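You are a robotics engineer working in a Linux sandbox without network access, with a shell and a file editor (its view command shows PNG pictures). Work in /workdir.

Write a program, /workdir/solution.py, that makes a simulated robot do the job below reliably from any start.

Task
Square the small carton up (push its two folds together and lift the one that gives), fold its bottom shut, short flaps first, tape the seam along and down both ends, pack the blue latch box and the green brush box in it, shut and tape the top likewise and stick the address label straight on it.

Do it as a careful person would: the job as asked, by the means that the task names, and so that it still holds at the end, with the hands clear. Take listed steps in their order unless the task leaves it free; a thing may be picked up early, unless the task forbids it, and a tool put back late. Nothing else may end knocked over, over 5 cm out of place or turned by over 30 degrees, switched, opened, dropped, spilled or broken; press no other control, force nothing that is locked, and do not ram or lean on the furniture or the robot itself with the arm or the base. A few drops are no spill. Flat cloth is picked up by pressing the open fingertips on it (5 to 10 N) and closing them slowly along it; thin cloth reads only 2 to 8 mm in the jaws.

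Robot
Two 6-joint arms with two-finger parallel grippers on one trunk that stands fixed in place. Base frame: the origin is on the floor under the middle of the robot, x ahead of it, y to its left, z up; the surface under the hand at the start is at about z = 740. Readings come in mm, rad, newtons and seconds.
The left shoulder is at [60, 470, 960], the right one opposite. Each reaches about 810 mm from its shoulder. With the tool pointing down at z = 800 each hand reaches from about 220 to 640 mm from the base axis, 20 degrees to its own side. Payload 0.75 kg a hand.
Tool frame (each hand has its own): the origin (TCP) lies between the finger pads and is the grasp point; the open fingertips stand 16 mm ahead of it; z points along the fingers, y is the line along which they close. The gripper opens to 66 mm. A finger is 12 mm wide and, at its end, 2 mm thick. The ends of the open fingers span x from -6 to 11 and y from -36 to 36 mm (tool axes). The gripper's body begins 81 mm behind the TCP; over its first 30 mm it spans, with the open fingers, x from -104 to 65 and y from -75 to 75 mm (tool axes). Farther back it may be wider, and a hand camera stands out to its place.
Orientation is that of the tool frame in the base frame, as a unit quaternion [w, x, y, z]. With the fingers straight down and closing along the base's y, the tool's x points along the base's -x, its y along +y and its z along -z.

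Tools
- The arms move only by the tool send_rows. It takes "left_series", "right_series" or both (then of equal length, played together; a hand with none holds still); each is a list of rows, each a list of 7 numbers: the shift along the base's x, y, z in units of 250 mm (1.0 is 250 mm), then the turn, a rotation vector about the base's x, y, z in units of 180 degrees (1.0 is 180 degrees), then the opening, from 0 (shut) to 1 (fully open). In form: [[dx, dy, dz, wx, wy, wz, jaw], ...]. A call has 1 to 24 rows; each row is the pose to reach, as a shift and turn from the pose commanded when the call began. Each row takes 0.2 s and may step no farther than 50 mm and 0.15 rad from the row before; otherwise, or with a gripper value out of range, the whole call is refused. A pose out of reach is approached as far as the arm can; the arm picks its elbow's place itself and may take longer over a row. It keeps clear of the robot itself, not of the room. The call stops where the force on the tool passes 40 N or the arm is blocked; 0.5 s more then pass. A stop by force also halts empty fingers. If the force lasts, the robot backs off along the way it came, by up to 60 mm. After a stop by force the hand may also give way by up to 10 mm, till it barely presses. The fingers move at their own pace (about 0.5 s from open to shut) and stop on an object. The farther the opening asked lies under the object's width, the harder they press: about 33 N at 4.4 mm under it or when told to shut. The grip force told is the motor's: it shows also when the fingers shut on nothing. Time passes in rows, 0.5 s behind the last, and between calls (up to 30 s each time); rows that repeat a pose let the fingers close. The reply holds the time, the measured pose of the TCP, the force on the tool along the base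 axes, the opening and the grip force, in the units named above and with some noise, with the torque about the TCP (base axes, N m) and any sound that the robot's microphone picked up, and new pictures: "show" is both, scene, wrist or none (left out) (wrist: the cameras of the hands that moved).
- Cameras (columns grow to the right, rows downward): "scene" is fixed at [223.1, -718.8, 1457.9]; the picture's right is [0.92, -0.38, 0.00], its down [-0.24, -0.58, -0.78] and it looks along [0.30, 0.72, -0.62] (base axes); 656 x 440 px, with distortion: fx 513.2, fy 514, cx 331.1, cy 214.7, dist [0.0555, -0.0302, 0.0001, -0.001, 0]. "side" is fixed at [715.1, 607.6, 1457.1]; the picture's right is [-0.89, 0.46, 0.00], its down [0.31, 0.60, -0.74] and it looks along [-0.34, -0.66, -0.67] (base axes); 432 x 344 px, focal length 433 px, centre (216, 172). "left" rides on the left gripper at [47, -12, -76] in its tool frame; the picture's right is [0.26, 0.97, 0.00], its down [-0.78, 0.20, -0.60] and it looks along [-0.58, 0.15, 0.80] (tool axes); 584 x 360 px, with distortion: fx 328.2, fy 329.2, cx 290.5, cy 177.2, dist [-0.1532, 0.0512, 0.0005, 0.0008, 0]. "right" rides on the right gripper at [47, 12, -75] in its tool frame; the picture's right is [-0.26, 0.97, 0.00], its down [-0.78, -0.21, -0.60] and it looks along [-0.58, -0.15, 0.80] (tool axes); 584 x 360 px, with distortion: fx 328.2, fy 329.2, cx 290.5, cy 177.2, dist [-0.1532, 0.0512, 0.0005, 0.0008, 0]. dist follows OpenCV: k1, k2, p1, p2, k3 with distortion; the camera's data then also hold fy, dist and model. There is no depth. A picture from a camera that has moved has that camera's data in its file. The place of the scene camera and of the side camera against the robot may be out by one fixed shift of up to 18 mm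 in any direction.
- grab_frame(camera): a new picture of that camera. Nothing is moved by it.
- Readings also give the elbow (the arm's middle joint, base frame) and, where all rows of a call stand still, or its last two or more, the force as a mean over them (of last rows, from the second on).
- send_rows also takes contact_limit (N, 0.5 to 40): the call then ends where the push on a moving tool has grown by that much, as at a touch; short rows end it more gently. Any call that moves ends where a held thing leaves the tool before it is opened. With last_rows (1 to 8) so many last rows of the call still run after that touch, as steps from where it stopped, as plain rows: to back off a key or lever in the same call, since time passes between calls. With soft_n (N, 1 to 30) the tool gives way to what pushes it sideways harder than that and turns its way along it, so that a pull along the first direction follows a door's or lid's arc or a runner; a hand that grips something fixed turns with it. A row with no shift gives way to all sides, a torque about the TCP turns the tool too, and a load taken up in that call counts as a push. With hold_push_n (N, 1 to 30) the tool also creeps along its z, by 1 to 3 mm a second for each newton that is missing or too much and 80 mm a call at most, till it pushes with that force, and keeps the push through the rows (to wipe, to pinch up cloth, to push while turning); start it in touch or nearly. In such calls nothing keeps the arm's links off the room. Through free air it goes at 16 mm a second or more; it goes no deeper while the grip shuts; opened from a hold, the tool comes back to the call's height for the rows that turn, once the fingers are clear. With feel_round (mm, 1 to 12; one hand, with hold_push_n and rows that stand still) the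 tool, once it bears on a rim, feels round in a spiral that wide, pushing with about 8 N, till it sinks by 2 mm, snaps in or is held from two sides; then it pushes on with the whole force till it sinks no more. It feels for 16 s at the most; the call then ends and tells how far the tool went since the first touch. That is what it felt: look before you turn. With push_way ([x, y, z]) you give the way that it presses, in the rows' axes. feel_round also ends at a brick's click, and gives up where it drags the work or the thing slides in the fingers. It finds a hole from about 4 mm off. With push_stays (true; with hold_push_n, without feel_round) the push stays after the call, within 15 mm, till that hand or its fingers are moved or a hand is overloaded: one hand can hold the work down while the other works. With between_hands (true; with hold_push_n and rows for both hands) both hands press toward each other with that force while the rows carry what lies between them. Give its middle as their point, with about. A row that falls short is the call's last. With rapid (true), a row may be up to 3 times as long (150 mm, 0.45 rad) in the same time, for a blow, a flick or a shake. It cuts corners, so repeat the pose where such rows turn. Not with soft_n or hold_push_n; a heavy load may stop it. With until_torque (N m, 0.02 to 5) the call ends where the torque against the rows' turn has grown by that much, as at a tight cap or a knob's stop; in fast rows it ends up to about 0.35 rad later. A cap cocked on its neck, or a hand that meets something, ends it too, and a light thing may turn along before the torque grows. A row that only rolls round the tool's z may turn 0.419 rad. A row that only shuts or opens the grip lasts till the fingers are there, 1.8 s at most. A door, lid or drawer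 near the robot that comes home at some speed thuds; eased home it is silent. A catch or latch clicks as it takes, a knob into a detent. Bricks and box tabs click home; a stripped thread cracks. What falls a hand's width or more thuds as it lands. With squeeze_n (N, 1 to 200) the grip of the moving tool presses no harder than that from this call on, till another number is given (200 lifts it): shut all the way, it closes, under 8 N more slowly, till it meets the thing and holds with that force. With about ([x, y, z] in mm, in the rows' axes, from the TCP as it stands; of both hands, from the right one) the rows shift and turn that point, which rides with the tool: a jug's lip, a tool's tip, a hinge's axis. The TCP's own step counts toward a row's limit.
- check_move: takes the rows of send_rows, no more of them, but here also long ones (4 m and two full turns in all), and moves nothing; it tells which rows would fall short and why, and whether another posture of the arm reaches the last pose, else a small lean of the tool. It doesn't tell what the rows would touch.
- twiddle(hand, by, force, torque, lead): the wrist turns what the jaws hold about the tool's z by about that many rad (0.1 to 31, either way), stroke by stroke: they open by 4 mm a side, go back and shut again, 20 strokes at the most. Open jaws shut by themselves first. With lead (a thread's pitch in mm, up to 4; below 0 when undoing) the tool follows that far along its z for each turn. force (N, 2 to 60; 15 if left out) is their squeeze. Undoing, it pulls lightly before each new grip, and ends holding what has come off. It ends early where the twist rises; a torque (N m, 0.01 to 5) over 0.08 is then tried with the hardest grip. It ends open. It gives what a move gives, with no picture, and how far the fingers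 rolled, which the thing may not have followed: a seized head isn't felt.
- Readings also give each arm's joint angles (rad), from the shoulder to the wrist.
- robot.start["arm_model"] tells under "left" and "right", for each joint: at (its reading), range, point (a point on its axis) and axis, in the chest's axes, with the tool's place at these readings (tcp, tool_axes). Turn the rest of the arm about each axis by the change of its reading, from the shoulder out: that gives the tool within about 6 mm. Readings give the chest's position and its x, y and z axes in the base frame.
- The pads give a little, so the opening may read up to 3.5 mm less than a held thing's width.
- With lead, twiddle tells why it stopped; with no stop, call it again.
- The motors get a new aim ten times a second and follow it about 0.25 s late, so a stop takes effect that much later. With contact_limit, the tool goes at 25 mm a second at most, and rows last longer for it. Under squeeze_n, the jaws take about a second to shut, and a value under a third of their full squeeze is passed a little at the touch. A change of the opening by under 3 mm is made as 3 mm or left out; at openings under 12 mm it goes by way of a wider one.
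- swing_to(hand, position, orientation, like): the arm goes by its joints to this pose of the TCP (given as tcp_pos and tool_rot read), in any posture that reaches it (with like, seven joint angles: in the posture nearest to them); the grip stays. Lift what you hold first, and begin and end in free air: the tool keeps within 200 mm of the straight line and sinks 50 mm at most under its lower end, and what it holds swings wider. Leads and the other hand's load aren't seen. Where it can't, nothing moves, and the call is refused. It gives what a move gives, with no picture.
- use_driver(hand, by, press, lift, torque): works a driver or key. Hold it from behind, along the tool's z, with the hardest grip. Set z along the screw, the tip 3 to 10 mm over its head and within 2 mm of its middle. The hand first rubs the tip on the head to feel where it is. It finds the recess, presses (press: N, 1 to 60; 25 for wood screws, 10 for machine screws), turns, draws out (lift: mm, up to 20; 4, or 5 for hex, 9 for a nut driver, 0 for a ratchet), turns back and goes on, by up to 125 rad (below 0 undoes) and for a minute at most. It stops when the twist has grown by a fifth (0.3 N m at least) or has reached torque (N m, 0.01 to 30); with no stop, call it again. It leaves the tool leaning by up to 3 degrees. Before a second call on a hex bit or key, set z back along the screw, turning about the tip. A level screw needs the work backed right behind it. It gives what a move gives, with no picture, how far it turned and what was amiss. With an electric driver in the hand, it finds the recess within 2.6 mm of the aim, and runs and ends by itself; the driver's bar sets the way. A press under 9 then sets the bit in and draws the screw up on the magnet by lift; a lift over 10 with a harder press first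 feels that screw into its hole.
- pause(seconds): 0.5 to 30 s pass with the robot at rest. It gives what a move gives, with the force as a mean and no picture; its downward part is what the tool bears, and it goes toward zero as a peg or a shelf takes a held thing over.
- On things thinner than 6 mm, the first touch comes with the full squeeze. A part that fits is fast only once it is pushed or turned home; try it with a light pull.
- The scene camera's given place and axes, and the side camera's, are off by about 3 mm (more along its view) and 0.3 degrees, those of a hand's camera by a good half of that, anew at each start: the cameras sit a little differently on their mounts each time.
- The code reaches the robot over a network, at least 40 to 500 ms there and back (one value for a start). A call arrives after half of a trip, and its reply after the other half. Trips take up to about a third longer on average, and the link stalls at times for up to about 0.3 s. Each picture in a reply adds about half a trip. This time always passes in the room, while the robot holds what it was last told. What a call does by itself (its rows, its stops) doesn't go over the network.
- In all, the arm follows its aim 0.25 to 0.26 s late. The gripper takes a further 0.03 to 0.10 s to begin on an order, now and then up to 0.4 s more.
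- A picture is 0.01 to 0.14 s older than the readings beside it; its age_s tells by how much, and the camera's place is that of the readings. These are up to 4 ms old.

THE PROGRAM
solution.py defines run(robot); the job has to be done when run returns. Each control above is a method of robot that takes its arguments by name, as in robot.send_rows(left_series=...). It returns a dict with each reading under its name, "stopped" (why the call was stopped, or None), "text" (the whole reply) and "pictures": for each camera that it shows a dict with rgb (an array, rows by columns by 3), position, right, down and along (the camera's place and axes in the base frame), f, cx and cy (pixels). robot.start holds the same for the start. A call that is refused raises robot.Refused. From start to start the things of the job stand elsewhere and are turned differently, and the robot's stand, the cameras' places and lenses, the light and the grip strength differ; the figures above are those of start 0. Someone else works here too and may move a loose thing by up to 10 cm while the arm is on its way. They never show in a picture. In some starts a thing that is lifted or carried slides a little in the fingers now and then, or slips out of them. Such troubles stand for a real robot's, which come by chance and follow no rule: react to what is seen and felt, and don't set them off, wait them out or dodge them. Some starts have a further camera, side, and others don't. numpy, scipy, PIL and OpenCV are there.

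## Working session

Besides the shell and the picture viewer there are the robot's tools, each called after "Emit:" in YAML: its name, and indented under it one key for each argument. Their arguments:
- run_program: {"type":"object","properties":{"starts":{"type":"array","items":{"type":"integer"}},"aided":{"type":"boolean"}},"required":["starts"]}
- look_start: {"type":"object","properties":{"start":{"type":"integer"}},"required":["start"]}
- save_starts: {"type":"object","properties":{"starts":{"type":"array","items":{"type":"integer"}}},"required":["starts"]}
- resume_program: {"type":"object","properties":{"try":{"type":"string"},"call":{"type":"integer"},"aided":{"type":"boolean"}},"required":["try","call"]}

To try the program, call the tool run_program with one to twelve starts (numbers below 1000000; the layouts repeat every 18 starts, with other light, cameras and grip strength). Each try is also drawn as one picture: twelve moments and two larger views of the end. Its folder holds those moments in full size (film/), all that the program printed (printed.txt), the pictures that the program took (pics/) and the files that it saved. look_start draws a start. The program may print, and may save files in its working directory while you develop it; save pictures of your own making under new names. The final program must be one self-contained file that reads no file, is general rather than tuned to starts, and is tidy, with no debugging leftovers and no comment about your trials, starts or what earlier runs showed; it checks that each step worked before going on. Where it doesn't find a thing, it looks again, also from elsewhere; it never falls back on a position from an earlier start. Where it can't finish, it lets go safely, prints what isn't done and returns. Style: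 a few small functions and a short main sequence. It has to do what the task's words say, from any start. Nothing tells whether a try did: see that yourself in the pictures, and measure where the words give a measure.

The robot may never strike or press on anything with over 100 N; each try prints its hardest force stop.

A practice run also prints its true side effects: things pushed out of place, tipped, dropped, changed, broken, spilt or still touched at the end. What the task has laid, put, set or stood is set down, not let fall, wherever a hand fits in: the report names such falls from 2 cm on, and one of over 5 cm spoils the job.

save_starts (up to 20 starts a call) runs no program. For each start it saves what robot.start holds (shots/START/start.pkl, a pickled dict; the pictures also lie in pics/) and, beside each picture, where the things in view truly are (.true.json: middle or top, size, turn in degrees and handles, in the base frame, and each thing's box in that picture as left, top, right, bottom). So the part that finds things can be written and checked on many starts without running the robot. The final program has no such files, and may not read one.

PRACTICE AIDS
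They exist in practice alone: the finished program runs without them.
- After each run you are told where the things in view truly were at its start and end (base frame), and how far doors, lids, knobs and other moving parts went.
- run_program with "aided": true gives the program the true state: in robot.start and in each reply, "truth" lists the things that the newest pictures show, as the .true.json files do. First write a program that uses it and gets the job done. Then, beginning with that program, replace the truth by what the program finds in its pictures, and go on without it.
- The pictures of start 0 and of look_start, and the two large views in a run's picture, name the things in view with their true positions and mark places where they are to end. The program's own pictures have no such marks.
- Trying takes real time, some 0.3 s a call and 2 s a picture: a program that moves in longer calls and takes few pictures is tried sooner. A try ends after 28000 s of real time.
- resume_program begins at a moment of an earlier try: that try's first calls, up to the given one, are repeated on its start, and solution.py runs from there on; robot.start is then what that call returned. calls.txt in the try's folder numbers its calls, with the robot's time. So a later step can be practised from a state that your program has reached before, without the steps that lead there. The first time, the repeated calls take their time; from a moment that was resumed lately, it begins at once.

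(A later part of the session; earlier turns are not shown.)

```bash
cd /workdir && wc -l src/*.py && cat src/a_motion.py
```

```text
  425 src/a_motion.py
  244 src/b_sight.py
  155 src/c_look.py
  268 src/d_plan.py
  480 src/e_job.py
 1572 total
"""Squares a flat carton up, shuts and tapes its bottom, packs it, shuts and tapes its top and labels it."""
import collections
import itertools
import math

import cv2
import numpy as np
from scipy.ndimage import map_coordinates
from scipy.optimize import least_squares
from scipy.spatial.transform import Rotation

# Lengths are in mm, forces in N; headings, leans and bends are in degrees, joint angles in rad.
X, Y, Z = np.eye(3)
TABLE = 740.
HANDS = ('left', 'right')
SIDE, OTHER = {'left': 1, 'right': -1}, {'left': 'right', 'right': 'left'}
SHOULDER = {'left': np.array([60., 470., 960.]), 'right': np.array([60., -470., 960.])}
UPPER, CRANK, FORE, HAND, TIP, SPAN = 300., 60., 300., 199.7, 16., 66.
LOW = np.array([-3.05, -1.81, 0.04, -3.05, -1.83, -3.05])
HIGH = np.array([3.05, 1.22, 3.10, 3.05, 2.19, 3.05])
LAG = np.radians([0.18, 1.2, 0.53, 0.13, 0.17, 0.2])          # friction: how far a moving joint trails its command
GIVE = np.radians([0.3, 0.26, 0.17, 0.7, 0.5, 3.3]) / 1000    # softness of the joints, per N mm


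class Failed(Exception):
    """A step did not work."""


class Lost(Failed):
    """A thing has slipped out of a hand."""


def check(holds, trouble):
    if not holds:
        raise Failed(trouble)


# ---------------------------------------------------------------- geometry

def vec(*v):
    return np.array(v, float)


def unit(v):
    return np.asarray(v, float) / np.linalg.norm(v)


def flat(heading):
    return vec(math.cos(math.radians(heading)), math.sin(math.radians(heading)), 0)


def bearing(v):
    return math.degrees(math.atan2(v[1], v[0]))


def nearest(heading, wanted, period=180):
    """The equivalent of a heading that lies nearest to the wanted one."""
    return (heading - wanted + period / 2) % period - period / 2 + wanted


def turn(w):
    return cv2.Rodrigues(np.asarray(w, float))[0]


def rot(axis, degrees):
    return turn(unit(axis) * math.radians(degrees))


def rotvec(R):
    return Rotation.from_matrix(R).as_rotvec()


def ry(a):
    return np.array([[math.cos(a), 0, math.sin(a)], [0, 1, 0], [-math.sin(a), 0, math.cos(a)]])


def rz(a):
    return np.array([[math.cos(a), -math.sin(a), 0], [math.sin(a), math.cos(a), 0], [0, 0, 1]])


def frame(z, y):
    """Axes with z along z and y as near to y as can be."""
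    z = unit(z)
    y = unit(y - z * np.dot(y, z))
    return np.column_stack([np.cross(y, z), y, z])


def tilt(heading, lean, roll=0):
    """The tool pointing down, its fingers leaned toward a heading, rolled about itself."""
    return rz(math.radians(heading)) @ ry(math.radians(180 - lean)) @ rz(math.radians(roll))


def tip(point, R, local=TIP * Z):
    """The tool pose that puts the fingertips, or another point of the tool, at a point."""
    return point - R @ local, R


def moved(pose, by):
    return pose[0] + by, pose[1]


def swung(pose, point, R):
    return point + R @ (pose[0] - point), R @ pose[1]


def leaning(toward, lean, y):
    """The tool pointing down with its body leaned toward a direction, closing along y."""
    c, s, _ = flat(lean)
    return frame(-c * Z - s * toward, y)


def blend(a, b, t):
    return a[0] + t * (b[0] - a[0]), turn(t * rotvec(b[1] @ a[1].T)) @ a[1]


def steps(a, b, mm, rad):
    longest = max(np.linalg.norm(b[0] - a[0]) / mm, np.linalg.norm(rotvec(b[1] @ a[1].T)) / rad)
    return max(1, math.ceil(longest - 1e-6))


def grid(*ranges):
    return np.array(list(itertools.product(*ranges)), float)


class Thing:
    """An upright block: its middle, the heading of its length, and half its length, width and height."""

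    def __init__(self, centre, heading, half=(0, 0, 0), kind=None, angles=()):
        self.centre, self.heading, self.half, self.kind, self.angles = vec(*centre), heading, vec(*half), kind, vec(*angles)
        self.along, self.across = flat(heading), flat(heading - 90)
        self.axes = np.array([self.along, self.across, Z])
        self.place = vec(*centre[:2], heading)

    def to(self, place):
        """The same thing at another x, y and heading."""
        return Thing((*place[:2], self.centre[2]), place[2], self.half, self.kind, self.angles)

    def at(self, along, across=0., up=0.):
        return self.centre + vec(along, across, up) @ self.axes

    def local(self, points):
        return (points - self.centre) @ self.axes.T

    def block(self, centre, half):
        return Thing(self.at(*centre), self.heading, half)

    def points(self, n=2):
        return self.centre + grid(*(np.linspace(-h, h, k) for h, k in zip(self.half, (n, n, 2)))) @ self.axes

    def distance(self, points):
        out = np.abs(self.local(points)) - self.half
        return (np.linalg.norm(np.maximum(out, 0), axis=-1) + np.minimum(out.max(axis=-1), 0)).min()


PLINTH = Thing((-130, 0, 730), 0, (300, 700, 100))
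BODY = np.vstack([grid((-25, 25), range(-75, 76, 25), (-81, -111)), grid((-104, -78, -52), (-25, 25), (-81, -125)),
                  grid((40, 65), (-32, 0, 32), (-66, -105)), grid((-32, 32), (-32, 32), (-150, -190, -230))])


def hull(pose, gap):
    """Points on the outside of a hand."""
    fingers = [(x, side * (gap / 2 + 2 + 26 * t), TIP - 97 * t)
               for t in (0, .2, .4, .7) for x in (-6 - 19 * t, 11 + 19 * t) for side in (1, -1)]
    return pose[0] + np.vstack([fingers, BODY]) @ pose[1].T


# ---------------------------------------------------------------- the arms

def forward(hand, q):
    s = -SIDE[hand]
    waist = rz(s * q[0])
    fore = waist @ ry(q[1] + q[2])
    R = fore @ rz(s * q[3]) @ ry(q[4]) @ rz(s * q[5])
    return SHOULDER[hand] + waist @ ry(q[1]) @ vec(CRANK, 0, UPPER) + FORE * fore[:, 2] + HAND * R[:, 2], R


def inverse(hand, pose, near=None):
    """Joint angles for a pose, nearest to near or else in the usual posture; beyond reach the arm is stretched."""
    (p, R), s = pose, -SIDE[hand]
    w = p - HAND * R[:, 2] - SHOULDER[hand]
    upper, crank = math.hypot(UPPER, CRANK), math.atan2(CRANK, UPPER)
    d = np.clip(np.linalg.norm(w), 100, upper + FORE - 1)
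    bend = math.acos((d * d - upper ** 2 - FORE ** 2) / (2 * upper * FORE))
    lift = math.atan2(math.hypot(w[0], w[1]), w[2]) - math.atan2(FORE * math.sin(bend), upper + FORE * math.cos(bend))
    q = [s * math.atan2(w[1], w[0]), lift - crank, bend + crank]
    M = (rz(s * q[0]) @ ry(q[1] + q[2])).T @ R
    options = [vec(*q, s * math.atan2(k * M[1, 2], k * M[0, 2]), k * math.acos(np.clip(M[2, 2], -1, 1)),
                   s * math.atan2(k * M[2, 1], -k * M[2, 0])) for k in (1, -1)]
    if near is None:
        return options[0]
    return min((o + 2 * math.pi * np.round((near - o) / (2 * math.pi)) for o in options), key=lambda o: np.abs(o - near).sum())


def ease(hand, pose):
    """How far, in about mm, a pose lies from the end of the arm's reach, its joints' limits and a straight wrist."""
    q = inverse(hand, pose)
    reach = np.linalg.norm(pose[0] - HAND * pose[1][:, 2] - SHOULDER[hand])
    return min(603 - reach, reach - 185, 150 * (q - LOW).min(), 150 * (HIGH - q).min(), 150 * (q[4] - 0.25))


def droop(hand, q):
    """How far the arm's weight turns its joints from where they are told to be."""
    p, R = forward(hand, q)
    return np.radians([0, 0.0027 * math.hypot(*(p - 100 * R[:, 2] - SHOULDER[hand])[:2]), 0.22, 0, 0, 0])


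def give(hand, q, force, local):
    """How far the joints must be told past their angles for a point of the tool to exert a force."""
    if not force.any():
        return np.zeros(6)
    places = [p + R @ local for p, R in (forward(hand, q + d) for d in np.vstack([np.zeros(6), 1e-5 * np.eye(6)]))]
    return GIVE * ((np.array(places[1:]) - places[0]) @ force) / 1e-5


def paced(stops, pace):
    """Joint angles from the first stop through the others, in steps no longer than the pace."""
    return np.vstack([np.linspace(a, b, max(2, math.ceil(np.abs(b - a).max() / pace) + 1))[1:] for a, b in zip(stops, stops[1:])])


def axes_of(picture):
    return np.column_stack([picture[k] for k in ('right', 'down', 'along')])


class Arm:
    """One arm: what it reads (q), how far that is off (offset), where it is to be (aim) and what it was told."""

    def __init__(self, hand, start):
        self.hand, self.offset, self.jaw = hand, np.zeros(6), 1.
        self.drop()
        self.read(start)
        self.settle()
        (p, R), picture = self.reading, start['pictures'][hand]
        self.told = self.told[0], frame(-Z, R[:, 1])
        self.lens, self.askew = (R.T @ (picture['position'] - p), R.T @ axes_of(picture)), np.zeros(6)

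    def read(self, reply):
        w, x, y, z = reply[self.hand + '_tool_rot']
        self.reading = vec(*reply[self.hand + '_tcp_pos']), Rotation.from_quat([x, y, z, w]).as_matrix()
        self.q = inverse(self.hand, self.reading, np.delete(reply[self.hand + '_joint angles'], 2))
        self.gap, self.force = reply[self.hand + '_finger_gap'], vec(*reply[self.hand + '_contact_force'])
        self.torque = 1000 * vec(*reply[self.hand + '_wrist_torque'])

    def drop(self):
        """The hand is empty: it pushes with its fingertips and has no load to bear or to keep clear of things."""
        self.point, self.weight, self.mass, self.load = TIP * Z, 0., np.zeros(3), np.zeros((0, 3))

    def settle(self):
        """After a stop, the robot counts from where the arm is."""
        self.told = forward(self.hand, self.q - droop(self.hand, self.q))
        self.aim, self.sag, self.push = self.q + self.offset, np.zeros(6), np.zeros(3)

    @property
    def pose(self):
        return forward(self.hand, self.q + self.offset)

    @property
    def goal(self):
        return forward(self.hand, self.aim)

    @property
    def miss(self):
        return self.pose[0] - self.goal[0]

    def where(self, local=TIP * Z):
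        p, R = self.pose
        return p + R @ local

    def commands(self, joints, push):
        """Poses to command for a run of true joint angles, leading each joint by its friction and its load."""
        poses, play, last = [], np.zeros(6), self.aim
        for q, force in zip(joints, np.linspace(self.push, push, len(joints) + 1)[1:]):
            play, last = np.clip(play + (q - last) / math.radians(0.15), -1, 1), q
            rest = q - self.offset + self.sag - droop(self.hand, q)
            rest += give(self.hand, q, force, self.point) + give(self.hand, q, self.weight * Z, self.mass)
            poses.append(forward(self.hand, rest + LAG * play))
        self.push = push
        return poses + [poses[-1], forward(self.hand, rest)]


class Body:
    """Both arms, moved by true poses among the things on the table."""

    def __init__(self, robot):
        self.robot, self.heard = robot, ''
        self.arm = {h: Arm(h, robot.start) for h in HANDS}
        self.left, self.right = self.arm['left'], self.arm['right']
        self.things, self.found = {'plinth': PLINTH}, {}

    def take(self, reply):
        self.heard += reply['text'].partition('heard')[2].partition('\n')[0]
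        for arm in self.arm.values():
            arm.read(reply)
        return reply['stopped']

    def wait(self, seconds):
        self.take(self.robot.pause(seconds=seconds))

    def grip(self, hand, jaw, **squeeze):
        self.arm[hand].jaw = jaw
        if self.take(self.robot.send_rows(**{hand + '_series': [[0] * 6 + [jaw]] * 4}, **squeeze)):
            self.arm[hand].settle()
        return self.arm[hand].gap

    def take_up(self, hand, name):
        """A thing passes from among the obstacles into a hand."""
        p, R = self.arm[hand].goal
        self.arm[hand].load = (self.things.pop(name).points(3) - p) @ R

    def release(self, hand, jaw):
        self.arm[hand].drop()
        self.grip(hand, jaw)

    def send(self, joints, jaws, push):
        """Runs the arms through lists of joint angles, one a row. False if the robot stopped them."""
        arms = [self.arm[h] for h in joints]
        poses = {a: [a.told] + a.commands(joints[a.hand], push[a.hand]) for a in arms}
        rows = {a: [] for a in arms}
        for i in range(1, len(poses[arms[0]])):
            n = max(steps(p[i - 1], p[i], 48, 0.145) for p in poses.values())
            for a in arms:
                rows[a] += [blend(poses[a][i - 1], poses[a][i], k / n) for k in range(1, n + 1)]
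        count = len(rows[arms[0]])
        opening = {a: np.interp(range(count), [-1, count - 3], [a.jaw, jaws[a.hand]]) for a in arms}
        for chunk in np.array_split(np.arange(count), math.ceil(count / 24)):
            series = {a.hand + '_series': [[*(rows[a][i][0] - a.told[0]) / 250, *rotvec(rows[a][i][1] @ a.told[1].T) / math.pi,
                                            opening[a][i]] for i in chunk] for a in arms}
            stopped = self.take(self.robot.send_rows(**{k: np.array(v).tolist() for k, v in series.items()}))
            for a in arms:
                a.told, a.jaw = rows[a][chunk[-1]], float(opening[a][chunk[-1]])
                if stopped:
                    a.settle()
            for a in arms:
                if len(a.load) and f'({a.hand} hand): the held thing left' in (stopped or ''):
                    a.drop()
                    raise Lost(f'the {a.hand} hand has lost what it held')
            if stopped:
                return False
        for a in arms:
            a.aim = joints[a.hand][-1]
        return True

    def play(self, joints, jaws=None, push=None):
        """As send, but no joint goes too fast, and after a stop the arms go on more slowly."""
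        jaws = {h: self.arm[h].jaw for h in joints} | (jaws or {})
        push = {h: self.arm[h].push for h in joints} | (push or {})
        path = np.hstack([np.array(q) for q in joints.values()])
        for pace in (0.12, 0.04, 0.02):
            here = np.hstack([self.arm[h].aim for h in joints])
            path = paced([here, *path], pace)
            if self.send(dict(zip(joints, np.hsplit(path, len(joints)))), jaws, push):
                return
            here = np.hstack([self.arm[h].aim for h in joints])
            path = path[np.abs(path - here).sum(axis=1).argmin():]
        raise Failed('an arm is blocked')

    def move(self, ways, speed=30, jaws=None, push=None):
        """Takes each hand straight from pose to pose of its list, both in step; speed is in mm a row."""
        ways = {h: [self.arm[h].goal] + (w if isinstance(w, list) else [w]) for h, w in ways.items()}
        joints = {h: [self.arm[h].aim] for h in ways}
        for i in range(1, min(map(len, ways.values()))):
            n = max(steps(w[i - 1], w[i], speed, min(0.12, speed / 120)) for w in ways.values())
            for h, w in ways.items():
                for k in range(1, n + 1):
                    joints[h].append(np.clip(inverse(h, blend(w[i - 1], w[i], k / n), joints[h][-1]), LOW, HIGH))
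        self.play({h: q[1:] for h, q in joints.items()}, jaws, push)

    def shift(self, by, speed=20, jaws=None, push=None):
        self.move({h: moved(self.arm[h].goal, d) for h, d in by.items()}, speed, jaws, push)

    def clearance(self, points, ignore=()):
        return min(thing.distance(points) for name, thing in self.things.items() if name not in ignore)

    def room(self, hand, pose, gap=SPAN, ignore=()):
        """The least margin, in mm, of a hand at a pose: to its arm's limits, to the table and to the things."""
        points = hull(pose, gap)
        return min(ease(hand, pose), points[16:, 2].min() - TABLE + 10, self.clearance(points, ignore))

    def route(self, hand, pose):
        """Joint angles from where the arm is to a pose, going over the things as low as is safe."""
        def points(q):
            p, R = forward(hand, q)
            return np.vstack([hull((p, R), SPAN), p + self.arm[hand].load @ R.T])

        def lifted(q, level):
            return inverse(hand, moved(forward(hand, q), max(0, level - points(q)[:, 2].min()) * Z), q)

        def margin(path):
            return min(min(self.clearance(p), p[:, 2].min() - TABLE) for p in map(points, path))

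        ends, paths = [self.arm[hand].aim, np.clip(inverse(hand, pose), LOW, HIGH)], []
        for level in (0, 850, 900, 950, 1000, 1040, 1080):
            stops = [ends[0], lifted(ends[0], level), lifted(ends[1], level), ends[1]]
            paths.append(paced(stops[:1] + stops, 0.06 if len(self.arm[hand].load) else 0.11))
            if margin(paths[-1]) > min(25, margin(ends) - 2):
                return paths[-1]
        return max(paths, key=margin)

    def travel(self, goals, jaws=None):
        """Takes hands through free air to poses, by their joints."""
        for _ in range(3):
            paths = {h: self.route(h, pose) for h, pose in goals.items()}
            times = np.linspace(0, 1, max(map(len, paths.values())))[1:]
            joints = {h: np.column_stack([np.interp(times, np.linspace(0, 1, len(p)), q) for q in p.T]) for h, p in paths.items()}
            self.play(joints, jaws, {h: np.zeros(3) for h in goals})
            astray = [self.arm[h] for h in goals if np.abs(self.arm[h].q + self.arm[h].offset - self.arm[h].aim).max() > 0.12]
            if not astray:
                return
            for arm in astray:
                arm.settle()
        raise Failed('an arm does not get where it is sent')

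    def trim(self, *hands, within=1.5):
        """In free air: brings the hands onto their goals, and learns how far they sag."""
        for _ in range(4):
            off = [self.arm[h] for h in hands if np.linalg.norm(self.arm[h].miss) > within]
            if not off:
                return
            aims = {arm.hand: arm.aim[None] for arm in off}
            for arm in off:
                arm.sag = np.clip(arm.sag + 0.7 * (arm.aim - arm.q - arm.offset), -0.03, 0.03)
                arm.aim = arm.q + arm.offset
            self.play(aims)

    def home(self, *hands):
        self.travel({h: tip(vec(310, 370 * SIDE[h], 1000), tilt(-25 * SIDE[h], 10)) for h in hands}, {h: 1 for h in hands})
```

```bash
cd /workdir && cat src/e_job.py | head -420
```

```text
# ---------------------------------------------------------------- the boxes

def take_box(b, kind):
    """Lifts a box with the left hand; gives it headed as it is held, and the hand's lean."""
    def hover(box):
        pose = box_pose(*plan_grip(b, box), 75)
        return moved(pose, 25 * pose[1][:, 0])

    box, lean = plan_grip(b, approach(b, 'left', b.found[kind.name], hover))
    b.move({'left': box_pose(box, lean, 35)}, 20)
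    b.trim('left')
    b.move({'left': box_pose(box, lean)}, 12)
    check(abs(b.grip('left', 0) + 1.5 - 2 * box.half[1]) < 4, f'the {kind.name} is not in the fingers')
    note(b, box)
    b.take_up('left', kind.name)
    b.shift({'left': 60 * Z}, 15)
    return box, lean


def set_box(b, lean, height, first, spot):
    """Lowers the box from a height toward one spot, and sets it down on another beside it."""
    arm = b.left
    b.travel({'left': box_pose(first, lean, height)})
    b.move({'left': box_pose(first, lean, 0.5 * height)})
    b.trim('left')
    b.move({'left': box_pose(first, lean, 9)}, 15)
    b.move({'left': box_pose(spot, lean, 6)}, 5)
    b.move({'left': box_pose(spot, lean)}, 3)
    check(arm.gap > 2 * spot.half[1] - 6 and arm.miss[2] < 8, f'the {spot.kind.name} has not got to its place')
    b.release('left', (arm.gap + 7.5) / SPAN)
    b.move({'left': box_pose(spot, lean, 25)}, 10)
    b.move({'left': box_pose(spot, lean, height)}, 20, {'left': 1})
    note(b, spot)


def make_room(b):
    """Chooses where to work, and moves the boxes out of the way."""
    b.work, b.packing = plan_work(b)
    carton = b.found[CARTON]
    squaring, _ = plan_squaring(b, carton)
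    poses = [*squaring_poses(squaring), *working_poses(b.work, 'left'), *packing_poses(b.packing)]
    traffic = np.vstack([hull(pose, gap) for _, pose, gap in poses]
                        + [swept(squaring), bounds(carton).points(12), footprint(b.work), footprint(b.packing)])
    traffic = traffic[traffic[:, 2] < 830]
    for kind in sorted(SEATS, key=lambda kind: -b.found[kind.name].centre[1]):
        if min(parking_margins(b, *plan_grip(b, b.found[kind.name]), traffic)) < 12:
            box, lean = take_box(b, kind)
            spot = plan_parking(b, box, lean, traffic)
            set_box(b, lean, 70, spot, spot)
    b.home('left')


def pack(b, kind):
    """Puts a box into the carton, and looks that it is there."""
    b.home('right')
    carton = b.found[CARTON]
    if carton.distance(b.found[kind.name].centre) > -30:
        _, lean = take_box(b, kind)
        set_box(b, lean, 170, seat(carton, kind, -10 * (kind is BLUE)), seat(carton, kind))
    box = b.found[kind.name]
    inside, _ = agreement([snap(b, 'left')], kind.colours, solids_of(box) + 6 * Z)
    check(inside > 0.3, f'the {kind.name} is not to be seen in the carton')
    del b.things[kind.name]


# ---------------------------------------------------------------- squaring the carton up

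def drag(b):
    """Slides the flat carton under the right fingertips to where both hands can work on it."""
    for _ in range(4):
        carton = locate(b, ['right'], b.found[CARTON])
        goal, margin = plan_squaring(b, carton)
        if min(squaring_margins(b, carton)) > margin - 9:
            return carton
        R, lag = tilt(bearing(carton.centre - SHOULDER['right']), 0), 9 * unit(goal.centre - carton.centre)
        b.travel({'right': tip(carton.at(75, 0, 50), R)})
        b.move({'right': tip(carton.at(75, 0, 9), R)}, 8, push={'right': -9 * Z})
        b.move({'right': tip(goal.at(75, 0, 9) + lag, R)}, 8)
        b.shift({'right': 40 * Z}, 10, push={'right': 0 * Z})
        note(b, goal)
    raise Failed('the carton does not slide to where the hands can square it up')


def keep_level(b, level):
    for _ in range(3):
        off = level - b.right.where(FOLD_FINGER)[2]
        if abs(off) > 0.7:
            b.shift({'right': 0.9 * off * Z}, 5)


def raise_fold(b, carton, higher):
    """Pushes the two folds together and lifts the one that gives, until the walls stand. False if it does not give."""
    def both(angle, out=0., up=0., left=0.):
        return {'left': stop_pose(carton, out, left), 'right': fold_pose(carton, angle, out, up)}

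    def pushing(force, down=4):
        return {'left': force * carton.along - down * Z, 'right': -force * carton.along}

    start = carton.angles[0] if carton.angles[0] > 8 else 2
    b.travel(both(start, 14, 70, 80), {'left': 0, 'right': 1})
    b.move(both(start, 12, 8, 15))
    b.trim(*HANDS)
    if start == 2:
        b.move(both(0, 12, -BOARD), 5, push={'left': -4 * Z, 'right': -12 * Z})
        level = b.right.where(FOLD_FINGER)[2] + 8.7 + higher
        b.move(both(2, 6, level - TABLE - 8.7), 5, push=pushing(0))
        keep_level(b, level)
        b.shift({h: 6 * SIDE[h] * carton.along for h in HANDS}, 4, push=pushing(8))
        keep_level(b, level)
        b.shift({h: 0 * Z for h in HANDS}, push=pushing(20))
        keep_level(b, level)
        b.move(both(13), 4)
    for angle in range(30, 91, 15):
        if angle > start:
            b.move(both(angle, 0, -4), 8, push=pushing(6))
        if angle == 45 and np.linalg.norm(b.right.where(FOLD_FINGER) - b.left.where()) > 362:
            b.move(both(2, 2, 0), 8, push=pushing(4))
            b.move(both(2, 20, 30, 30), push=pushing(0, 0))
            return False
    return True


def bend_walls(b, carton):
    """Holds the walls well past square with a finger on the top, so that they spring back to square."""
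    b.move({'right': bend_pose(carton, 90)}, 8, push={'right': -11 * Z - 3 * carton.along})
    b.shift({'left': 40 * Z - 30 * carton.along}, push={'left': 0 * Z})
    note(b, bent(carton, 90))
    b.home('left')
    b.move({'right': [bend_pose(carton, angle) for angle in np.linspace(90, 135, 7)[1:]]}, 8, push={'right': -9 * Z})
    b.wait(6)
    b.move({'right': [bend_pose(carton, 135 - 45 * t, 1 + 13 * t) for t in (0.1, 0.3, 0.5, 0.75, 1)]}, 6, push={'right': 0 * Z})
    b.shift({'right': 45 * Z})


def square_up(b):
    carton = b.found[CARTON]
    carton = drag(b) if carton.angles[0] < 8 else locate(b, ['right'], carton)
    for higher in (0, 2, -2, 4, -3.5, 1, 0):
        if raise_fold(b, carton, higher):
            bend_walls(b, carton)
            locate(b, HANDS, bent(carton, 90))
            return
        b.home('left')
        carton = locate(b, ['right'], carton)
    raise Failed('the carton does not stay square')


def stand_up(b):
    """Takes the lying carton by a bottom flap and stands it on its top flaps."""
    carton = b.found[CARTON]
    if carton.kind is LYING:
        b.travel({'right': pinch_pose(carton, 100, 22)}, {'right': 1})
        b.trim('right')
        b.move({'right': [pinch_pose(carton, 30, 22), pinch_pose(carton)]}, 15)
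        check(1 < b.grip('right', 0) < 6, 'the flap is not in the fingers')
        b.take_up('right', CARTON)
        lifted = moved(pinch_pose(carton), 50 * Z)
        high = vec(max(380, lifted[0][0] - 40), -160, 1035)
        b.move({'right': [lifted] + [(high, rot(-carton.along, pitch) @ lifted[1]) for pitch in (45, 90)]
                + [hang_pose(b.work, up) for up in (110, 20)]}, 15)
        b.trim('right')
        b.move({'right': hang_pose(b.work, -1)}, 6)
        b.release('right', 0.6)
        note(b, bent(b.work, 90, 0, 0, 0, 0))
        b.shift({'right': 120 * Z})
    locate(b, HANDS, b.found[CARTON])


# ---------------------------------------------------------------- the flaps

def splay(b, place):
    """Pinches both long flaps, carries the carton to a place by them and bends them outward, out of the way."""
    def both(carton, *way):
        return {h: [splay_pose(carton, h, *p) for p in way] for h in HANDS}

    carton = b.found[CARTON]
    b.travel({h: splay_pose(carton, h, 0, 52) for h in HANDS}, {h: 0.9 for h in HANDS})
    b.trim(*HANDS)
    b.move(both(carton, (0, 0)), 15)
    b.move(both(carton, (0, 0), (0, 0), (0, 0)), jaws={h: 0 for h in HANDS})
    check(all(1 < arm.gap < 6 for arm in b.arm.values()), 'the long flaps are not in the fingers')
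    b.move(both(carton, (0, 8)), 12)
    b.move(both(place, (0, 8), (0, 0)), 12)
    note(b, made(carton.kind, place.place, [90, -40, 0, -40, 0]))
    b.move(both(place, *((bend, 0) for bend in (15, 30, 45, 60, SPLAY))), 12)
    b.wait(1)
    b.move(both(place, (60, 0), (42, 0)), 12)
    b.move(both(place, (42, 0), (42, 0)), jaws={h: 0.5 for h in HANDS})
    b.move(both(place, (42, 50), (15, 90)))
    carton = locate(b, HANDS, b.found[CARTON])
    check(max(carton.angles[[1, 3]]) < -22, 'the long flaps do not stay out')


def crease(b, carton, hand, skew=0.):
    """Pushes a short flap in and squeezes it against its wall, so that it stays in; the other hand keeps the carton square."""
    def push(speed, *points):
        b.move({hand: [crease_pose(carton, hand, *p) for p in points]}, speed)
        return b.arm[hand].miss[2] < 11

    push(20, (-22, 55))
    push(10, (0, 55), (25, 48), (42, 28))
    for more in (1, 4, -3, 7):
        if b.left.jaw == 0:
            b.move({'left': hold_pose(carton, 0, -more * np.sign(skew))}, 3)
        if push(8, (46, 0), (44, -14)):
            break
        push(10, (42, 28))
    else:
        raise Failed('a short flap does not go in')
    check(push(10, (42, -25), (36, -38)) and b.grip(hand, 17 / SPAN) < 26, 'a short flap does not fold down')
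    b.wait(2)
    b.move({hand: crease_pose(carton, hand, 59, -18)}, 6, {hand: 1})


def fold_short_flaps(b, place):
    """Slides the carton to a place by one short flap, and folds first the other and then that one."""
    carton = b.found[CARTON]
    skew = carton.angles[0] - 90
    b.travel({'left': hold_pose(carton, 60, skew)}, {'left': 1})
    b.trim('left')
    b.move({'left': hold_pose(carton, 0, skew)}, 20)
    check(1 < b.grip('left', 0) < 6, 'the short flap is not in the fingers')
    b.move({'left': hold_pose(place, 0, skew)}, 8)
    carton = note(b, carton.to(place.place))
    b.travel({'right': crease_pose(carton, 'right', -22, 95)}, {'right': 1})
    crease(b, carton, 'right', skew)
    b.grip('left', 1)
    b.move({'left': [hold_pose(carton, 50), crease_pose(carton, 'left', -22, 95)]})
    crease(b, carton, 'left')
    b.move({h: [crease_pose(carton, h, *p) for p in ((52, 10), (25, 95))] for h in HANDS}, 15)


def fold_long_flaps(b):
    def both(*way):
        return {h: [push_pose(carton, h, *p) for p in way] for h in HANDS}

    carton = locate(b, HANDS, bent(b.found[CARTON], 90, -40, 92, -40, 92))
    b.travel({h: moved(push_pose(carton, h, -65, 70), 90 * Z + 30 * SIDE[h] * carton.across) for h in HANDS}, {h: 0 for h in HANDS})
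    b.trim(*HANDS)
    b.move(both((-68, 95), (-62, 60)), 20)
    b.move(both(*((bend, 55) for bend in range(-45, 46, 15))), 12)
    b.move(both(*((bend, 50) for bend in (60, 75, 90, 100))), 10)
    b.wait(1)
    b.move(both((60, 50), (35, 55), (10, 120)), 15)
    carton = locate(b, HANDS, bent(carton, 90, 52, 92, 52, 92))
    check(min(carton.angles[[1, 3]]) > 25, 'the long flaps do not fold in')


def shut(b):
    """Folds the short flaps in, then the long ones."""
    work = b.work if b.found[CARTON].kind is INVERTED else upright(b.work)
    fold_short_flaps(b, work)
    fold_long_flaps(b)


# ---------------------------------------------------------------- the tape

def take_gun(b):
    """Lifts the gun in an easy grip, so that it swings down until its handle bears on the hand, and then grips hard."""
    arm, gun = b.right, approach(b, 'right', b.found[GUN.name], lambda gun: rest_pose(gun, 140, 90))
    b.move({'right': rest_pose(gun, 55)}, 25)
    b.trim('right')
    b.move({'right': rest_pose(gun)}, 10)
    b.grip('right', 0, squeeze_n=14)
    check(17 < b.grip('right', 0) < 27, 'the tape gun is not in the fingers')
    del b.things[GUN.name]
    arm.load = (Thing((-141, 50, 0), 0, (154, 62, 29)).points(4) - GRIP[0]) @ GRIP[1]
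    arm.weight, arm.mass, arm.point = GUN_WEIGHT, (GUN_MASS - GRIP[0]) @ GRIP[1], -GRIP[0] @ GRIP[1]
    b.move({'right': rest_pose(gun, 180)}, 8)
    b.grip('right', 0, squeeze_n=200)


def put_gun_back(b):
    gun = b.found[GUN.name]
    b.shift({'right': 60 * Z}, 5, push={'right': 0 * Z})
    b.travel({'right': rest_pose(gun, 175)})
    b.move({'right': rest_pose(gun, 20)}, 8)
    b.right.weight = 0
    b.move({'right': rest_pose(gun)}, 5)
    b.release('right', 1)
    b.move({'right': rest_pose(note(b, gun), 90)}, 20)


def roll(b, carton, way, along=0., down=0., speed=4):
    """Takes the gun's roller through (along, up, pitch), pushing so; gives how far along and up it has got."""
    arm, force = b.right, along * carton.along - down * Z
    b.move({'right': [tape_pose(carton, *p, force) for p in way]}, speed, push={'right': force})
    p, R = arm.pose
    axle = R @ GRIP[1][2]
    return carton.local(p + turn(GUN_FLEX * (arm.torque @ axle) * axle) @ R @ arm.point)[::2] - (0, TOP)


def hold_down(b, pose, jaw):
    b.move({'left': moved(pose, 15 * Z)}, 10)
    b.move({'left': pose}, 5, {'left': jaw}, {'left': -16 * Z})
    check(abs(b.left.miss[2]) < 7, 'the long flaps do not lie flat')


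def start_tape(b, carton):
    """Sticks the tape's end on the right-hand wall, and draws it up and onto the seam."""
    for force in (6, 9, 12):
        roll(b, carton, [(-150, -55, 110)], speed=15)
        b.trim('right')
        roll(b, carton, [(-123, -55, 110)], force)
        b.wait(1)
        b.heard = ''
        roll(b, carton, [(-123, -8, 110)], force)
        if 'rip' in b.heard:
            break
        roll(b, carton, [(-150, -8, 110)])
    check('rip' in b.heard, 'the tape does not stick')
    roll(b, carton, [(-122, 8, 105), (-114, 16, 100), (-95, 16, 98)], 2)
    roll(b, carton, [(-85, 12, 98)], 2, 8)
    roll(b, carton, [(-50, 12, 100)], 2, 8, 5)


def draw_tape(b, carton):
    """Draws the tape along the seam, feels for the edge and rolls it down the wall; gives where that edge is."""
    roll(b, carton, [(30, 12, 92)], 0, 8, 10)
    roll(b, carton, [(75, 12, 50)], 0, 7, 10)
    _, top = roll(b, carton, [(100, 12, 33)], 0, 3.5, 6)
    for along in range(108, 150, 6):
        if roll(b, carton, [(along, 12, 33)], 0, 3.5)[1] < top - 9:
            break
    roll(b, carton, [(along + 2, top - 26, 33)], -2, 1)
    along, _ = roll(b, carton, [(along, top - 26, 33)], -7)
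    along, _ = roll(b, carton, [(along, top - 48, 33)], -7, 0, 5)
    return along, top


def cut_tape(b, carton, along, top):
    """Tips the gun until its blade bears on the wall and the tape is heard to part."""
    b.heard = ''
    for down in (40, 31, 47):
        roll(b, carton, [(along, top - down, 35)], -5, 0, 5)
        for pitch in (47, 54, 61, 68):
            roll(b, carton, [(along, top - down, pitch)], -4, 0, 6)
            if 'snap' in b.heard:
                roll(b, carton, [(along + 10, top - down - 4, pitch), (along + 35, top - down, pitch)], speed=5)
                return
    raise Failed('the tape is not cut')


def look_at_end(b, hand, carton):
    target = carton.at(SIDE[hand] * LONG / 2, 0, 15)
    side = nearest(bearing(-SIDE[hand] * carton.along) - bearing(target - SHOULDER[hand]), 0, 360)
    return look(b, [hand], target, 260, 48, 0.75 * side)


def tape(b):
    """Tapes the seam along and down both ends, while the left hand holds the flaps down."""
    carton = b.found[CARTON]
    b.home('left')
    take_gun(b)
    b.travel({'right': tape_pose(carton, -185, -30, 95)})
    b.travel({'left': roof_pose(carton, 85)}, {'left': 1})
    b.trim('left')
    hold_down(b, roof_pose(carton), 0.5)
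    carton = note(b, bent(carton, 90, 90, 90, 90, 90))
    start_tape(b, carton)
    b.shift({'left': 25 * Z}, 10, push={'left': 0 * Z})
    b.shift({'left': 30 * Z + 50 * carton.along + 40 * carton.across}, 25)
    b.travel({'left': side_pose(carton, 50, 30)}, {'left': 0})
    hold_down(b, side_pose(carton), 0)
    cut_tape(b, carton, *draw_tape(b, carton))
    b.shift({'left': 25 * Z}, 10, push={'left': 0 * Z})
    b.shift({'left': 60 * Z + 130 * carton.across + 30 * carton.along}, 30, {'left': 1})
    b.home('left')
    put_gun_back(b)
    carton = locate(b, HANDS, carton)
    check(min(carton.angles[[1, 3]]) > 80, 'the tape does not hold the flaps shut')
    views = [view for hand in HANDS for view in look_at_end(b, hand, carton)]


# ---------------------------------------------------------------- turning the carton over

def turn_over(b):
    """Clamps the carton between two opposite edges, turns it onto its bottom and carries it to where it is packed."""
    def both(*way):
        return {h: [clamp_pose(carton, h, *p) for p in way] for h in HANDS}

    def pressing(force, yaw=0):
        return {h: -SIDE[h] * force * flat(carton.heading - diagonal + yaw) for h in HANDS}

    carton, diagonal = b.found[CARTON], bearing((LONG / 2 + BOARD, WIDE / 2 + BOARD))
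    if carton.kind is INVERTED:
        b.travel({h: clamp_pose(carton, h, 940, 0, 45, 60) for h in HANDS}, {h: 1 for h in HANDS})
        b.move(both((844, 0, 30, 45)), 20)
        b.trim(*HANDS)
        b.move(both((844, 0, 30, 2)), 6, push=pressing(14))
        b.move(both((870, 0, 30, 2)), 8)
        b.move(both((955, 0, 10), (955, 90, 0)), 11)
        b.move(both((955, 180, -10), (835, 180, -35, 2, -10)), 11, push=pressing(14, -10))
        b.move(both((812, 180, -35, 2, -10)), 5)
        b.move(both((814, 180, -35, 12, -10)), 6, push=pressing(0))
        b.move(both((816, 180, -35, 50, -10), (960, 180, -55, 60, -10)))
        carton = made(UPRIGHT, carton.place - (0, 0, 2 * diagonal + 10), [90, 0, 0, 0, 0])
    carton = locate(b, HANDS, carton)
    b.home('left')
    b.travel({'right': carry_pose(carton, 70)}, {'right': 0.8})
    b.move({'right': carry_pose(carton)}, 15)
    check(1 < b.grip('right', 0) < 6, 'the flap is not in the fingers')
    way = [carry_pose(carton.to(place), 12) for place in np.linspace(carton.place, b.packing.place, 4)]
    b.move({'right': way + [carry_pose(b.packing)]}, 15)
    b.grip('right', 0.6)
    b.shift({'right': 70 * Z})
    locate(b, HANDS, carton.to(b.packing.place))


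# ---------------------------------------------------------------- the label

def peel_label(b):
    """Pinches the label's free end and peels it off the feeder; gives the hand that has it."""
    hand, pitch = plan_label(b, b.found[LABEL.name])
    b.home(*HANDS)
    label = approach(b, hand, b.found[LABEL.name], lambda label: peel_pose(label, pitch, -45, 60), 0.7)
    b.move({hand: peel_pose(label, pitch, -30, 0)}, 15)
    b.trim(hand)
    b.move({hand: peel_pose(label, pitch, 0, -3)}, 10)
    b.move({hand: peel_pose(label, pitch, 0, 7)}, 3, {hand: 0.15})
```

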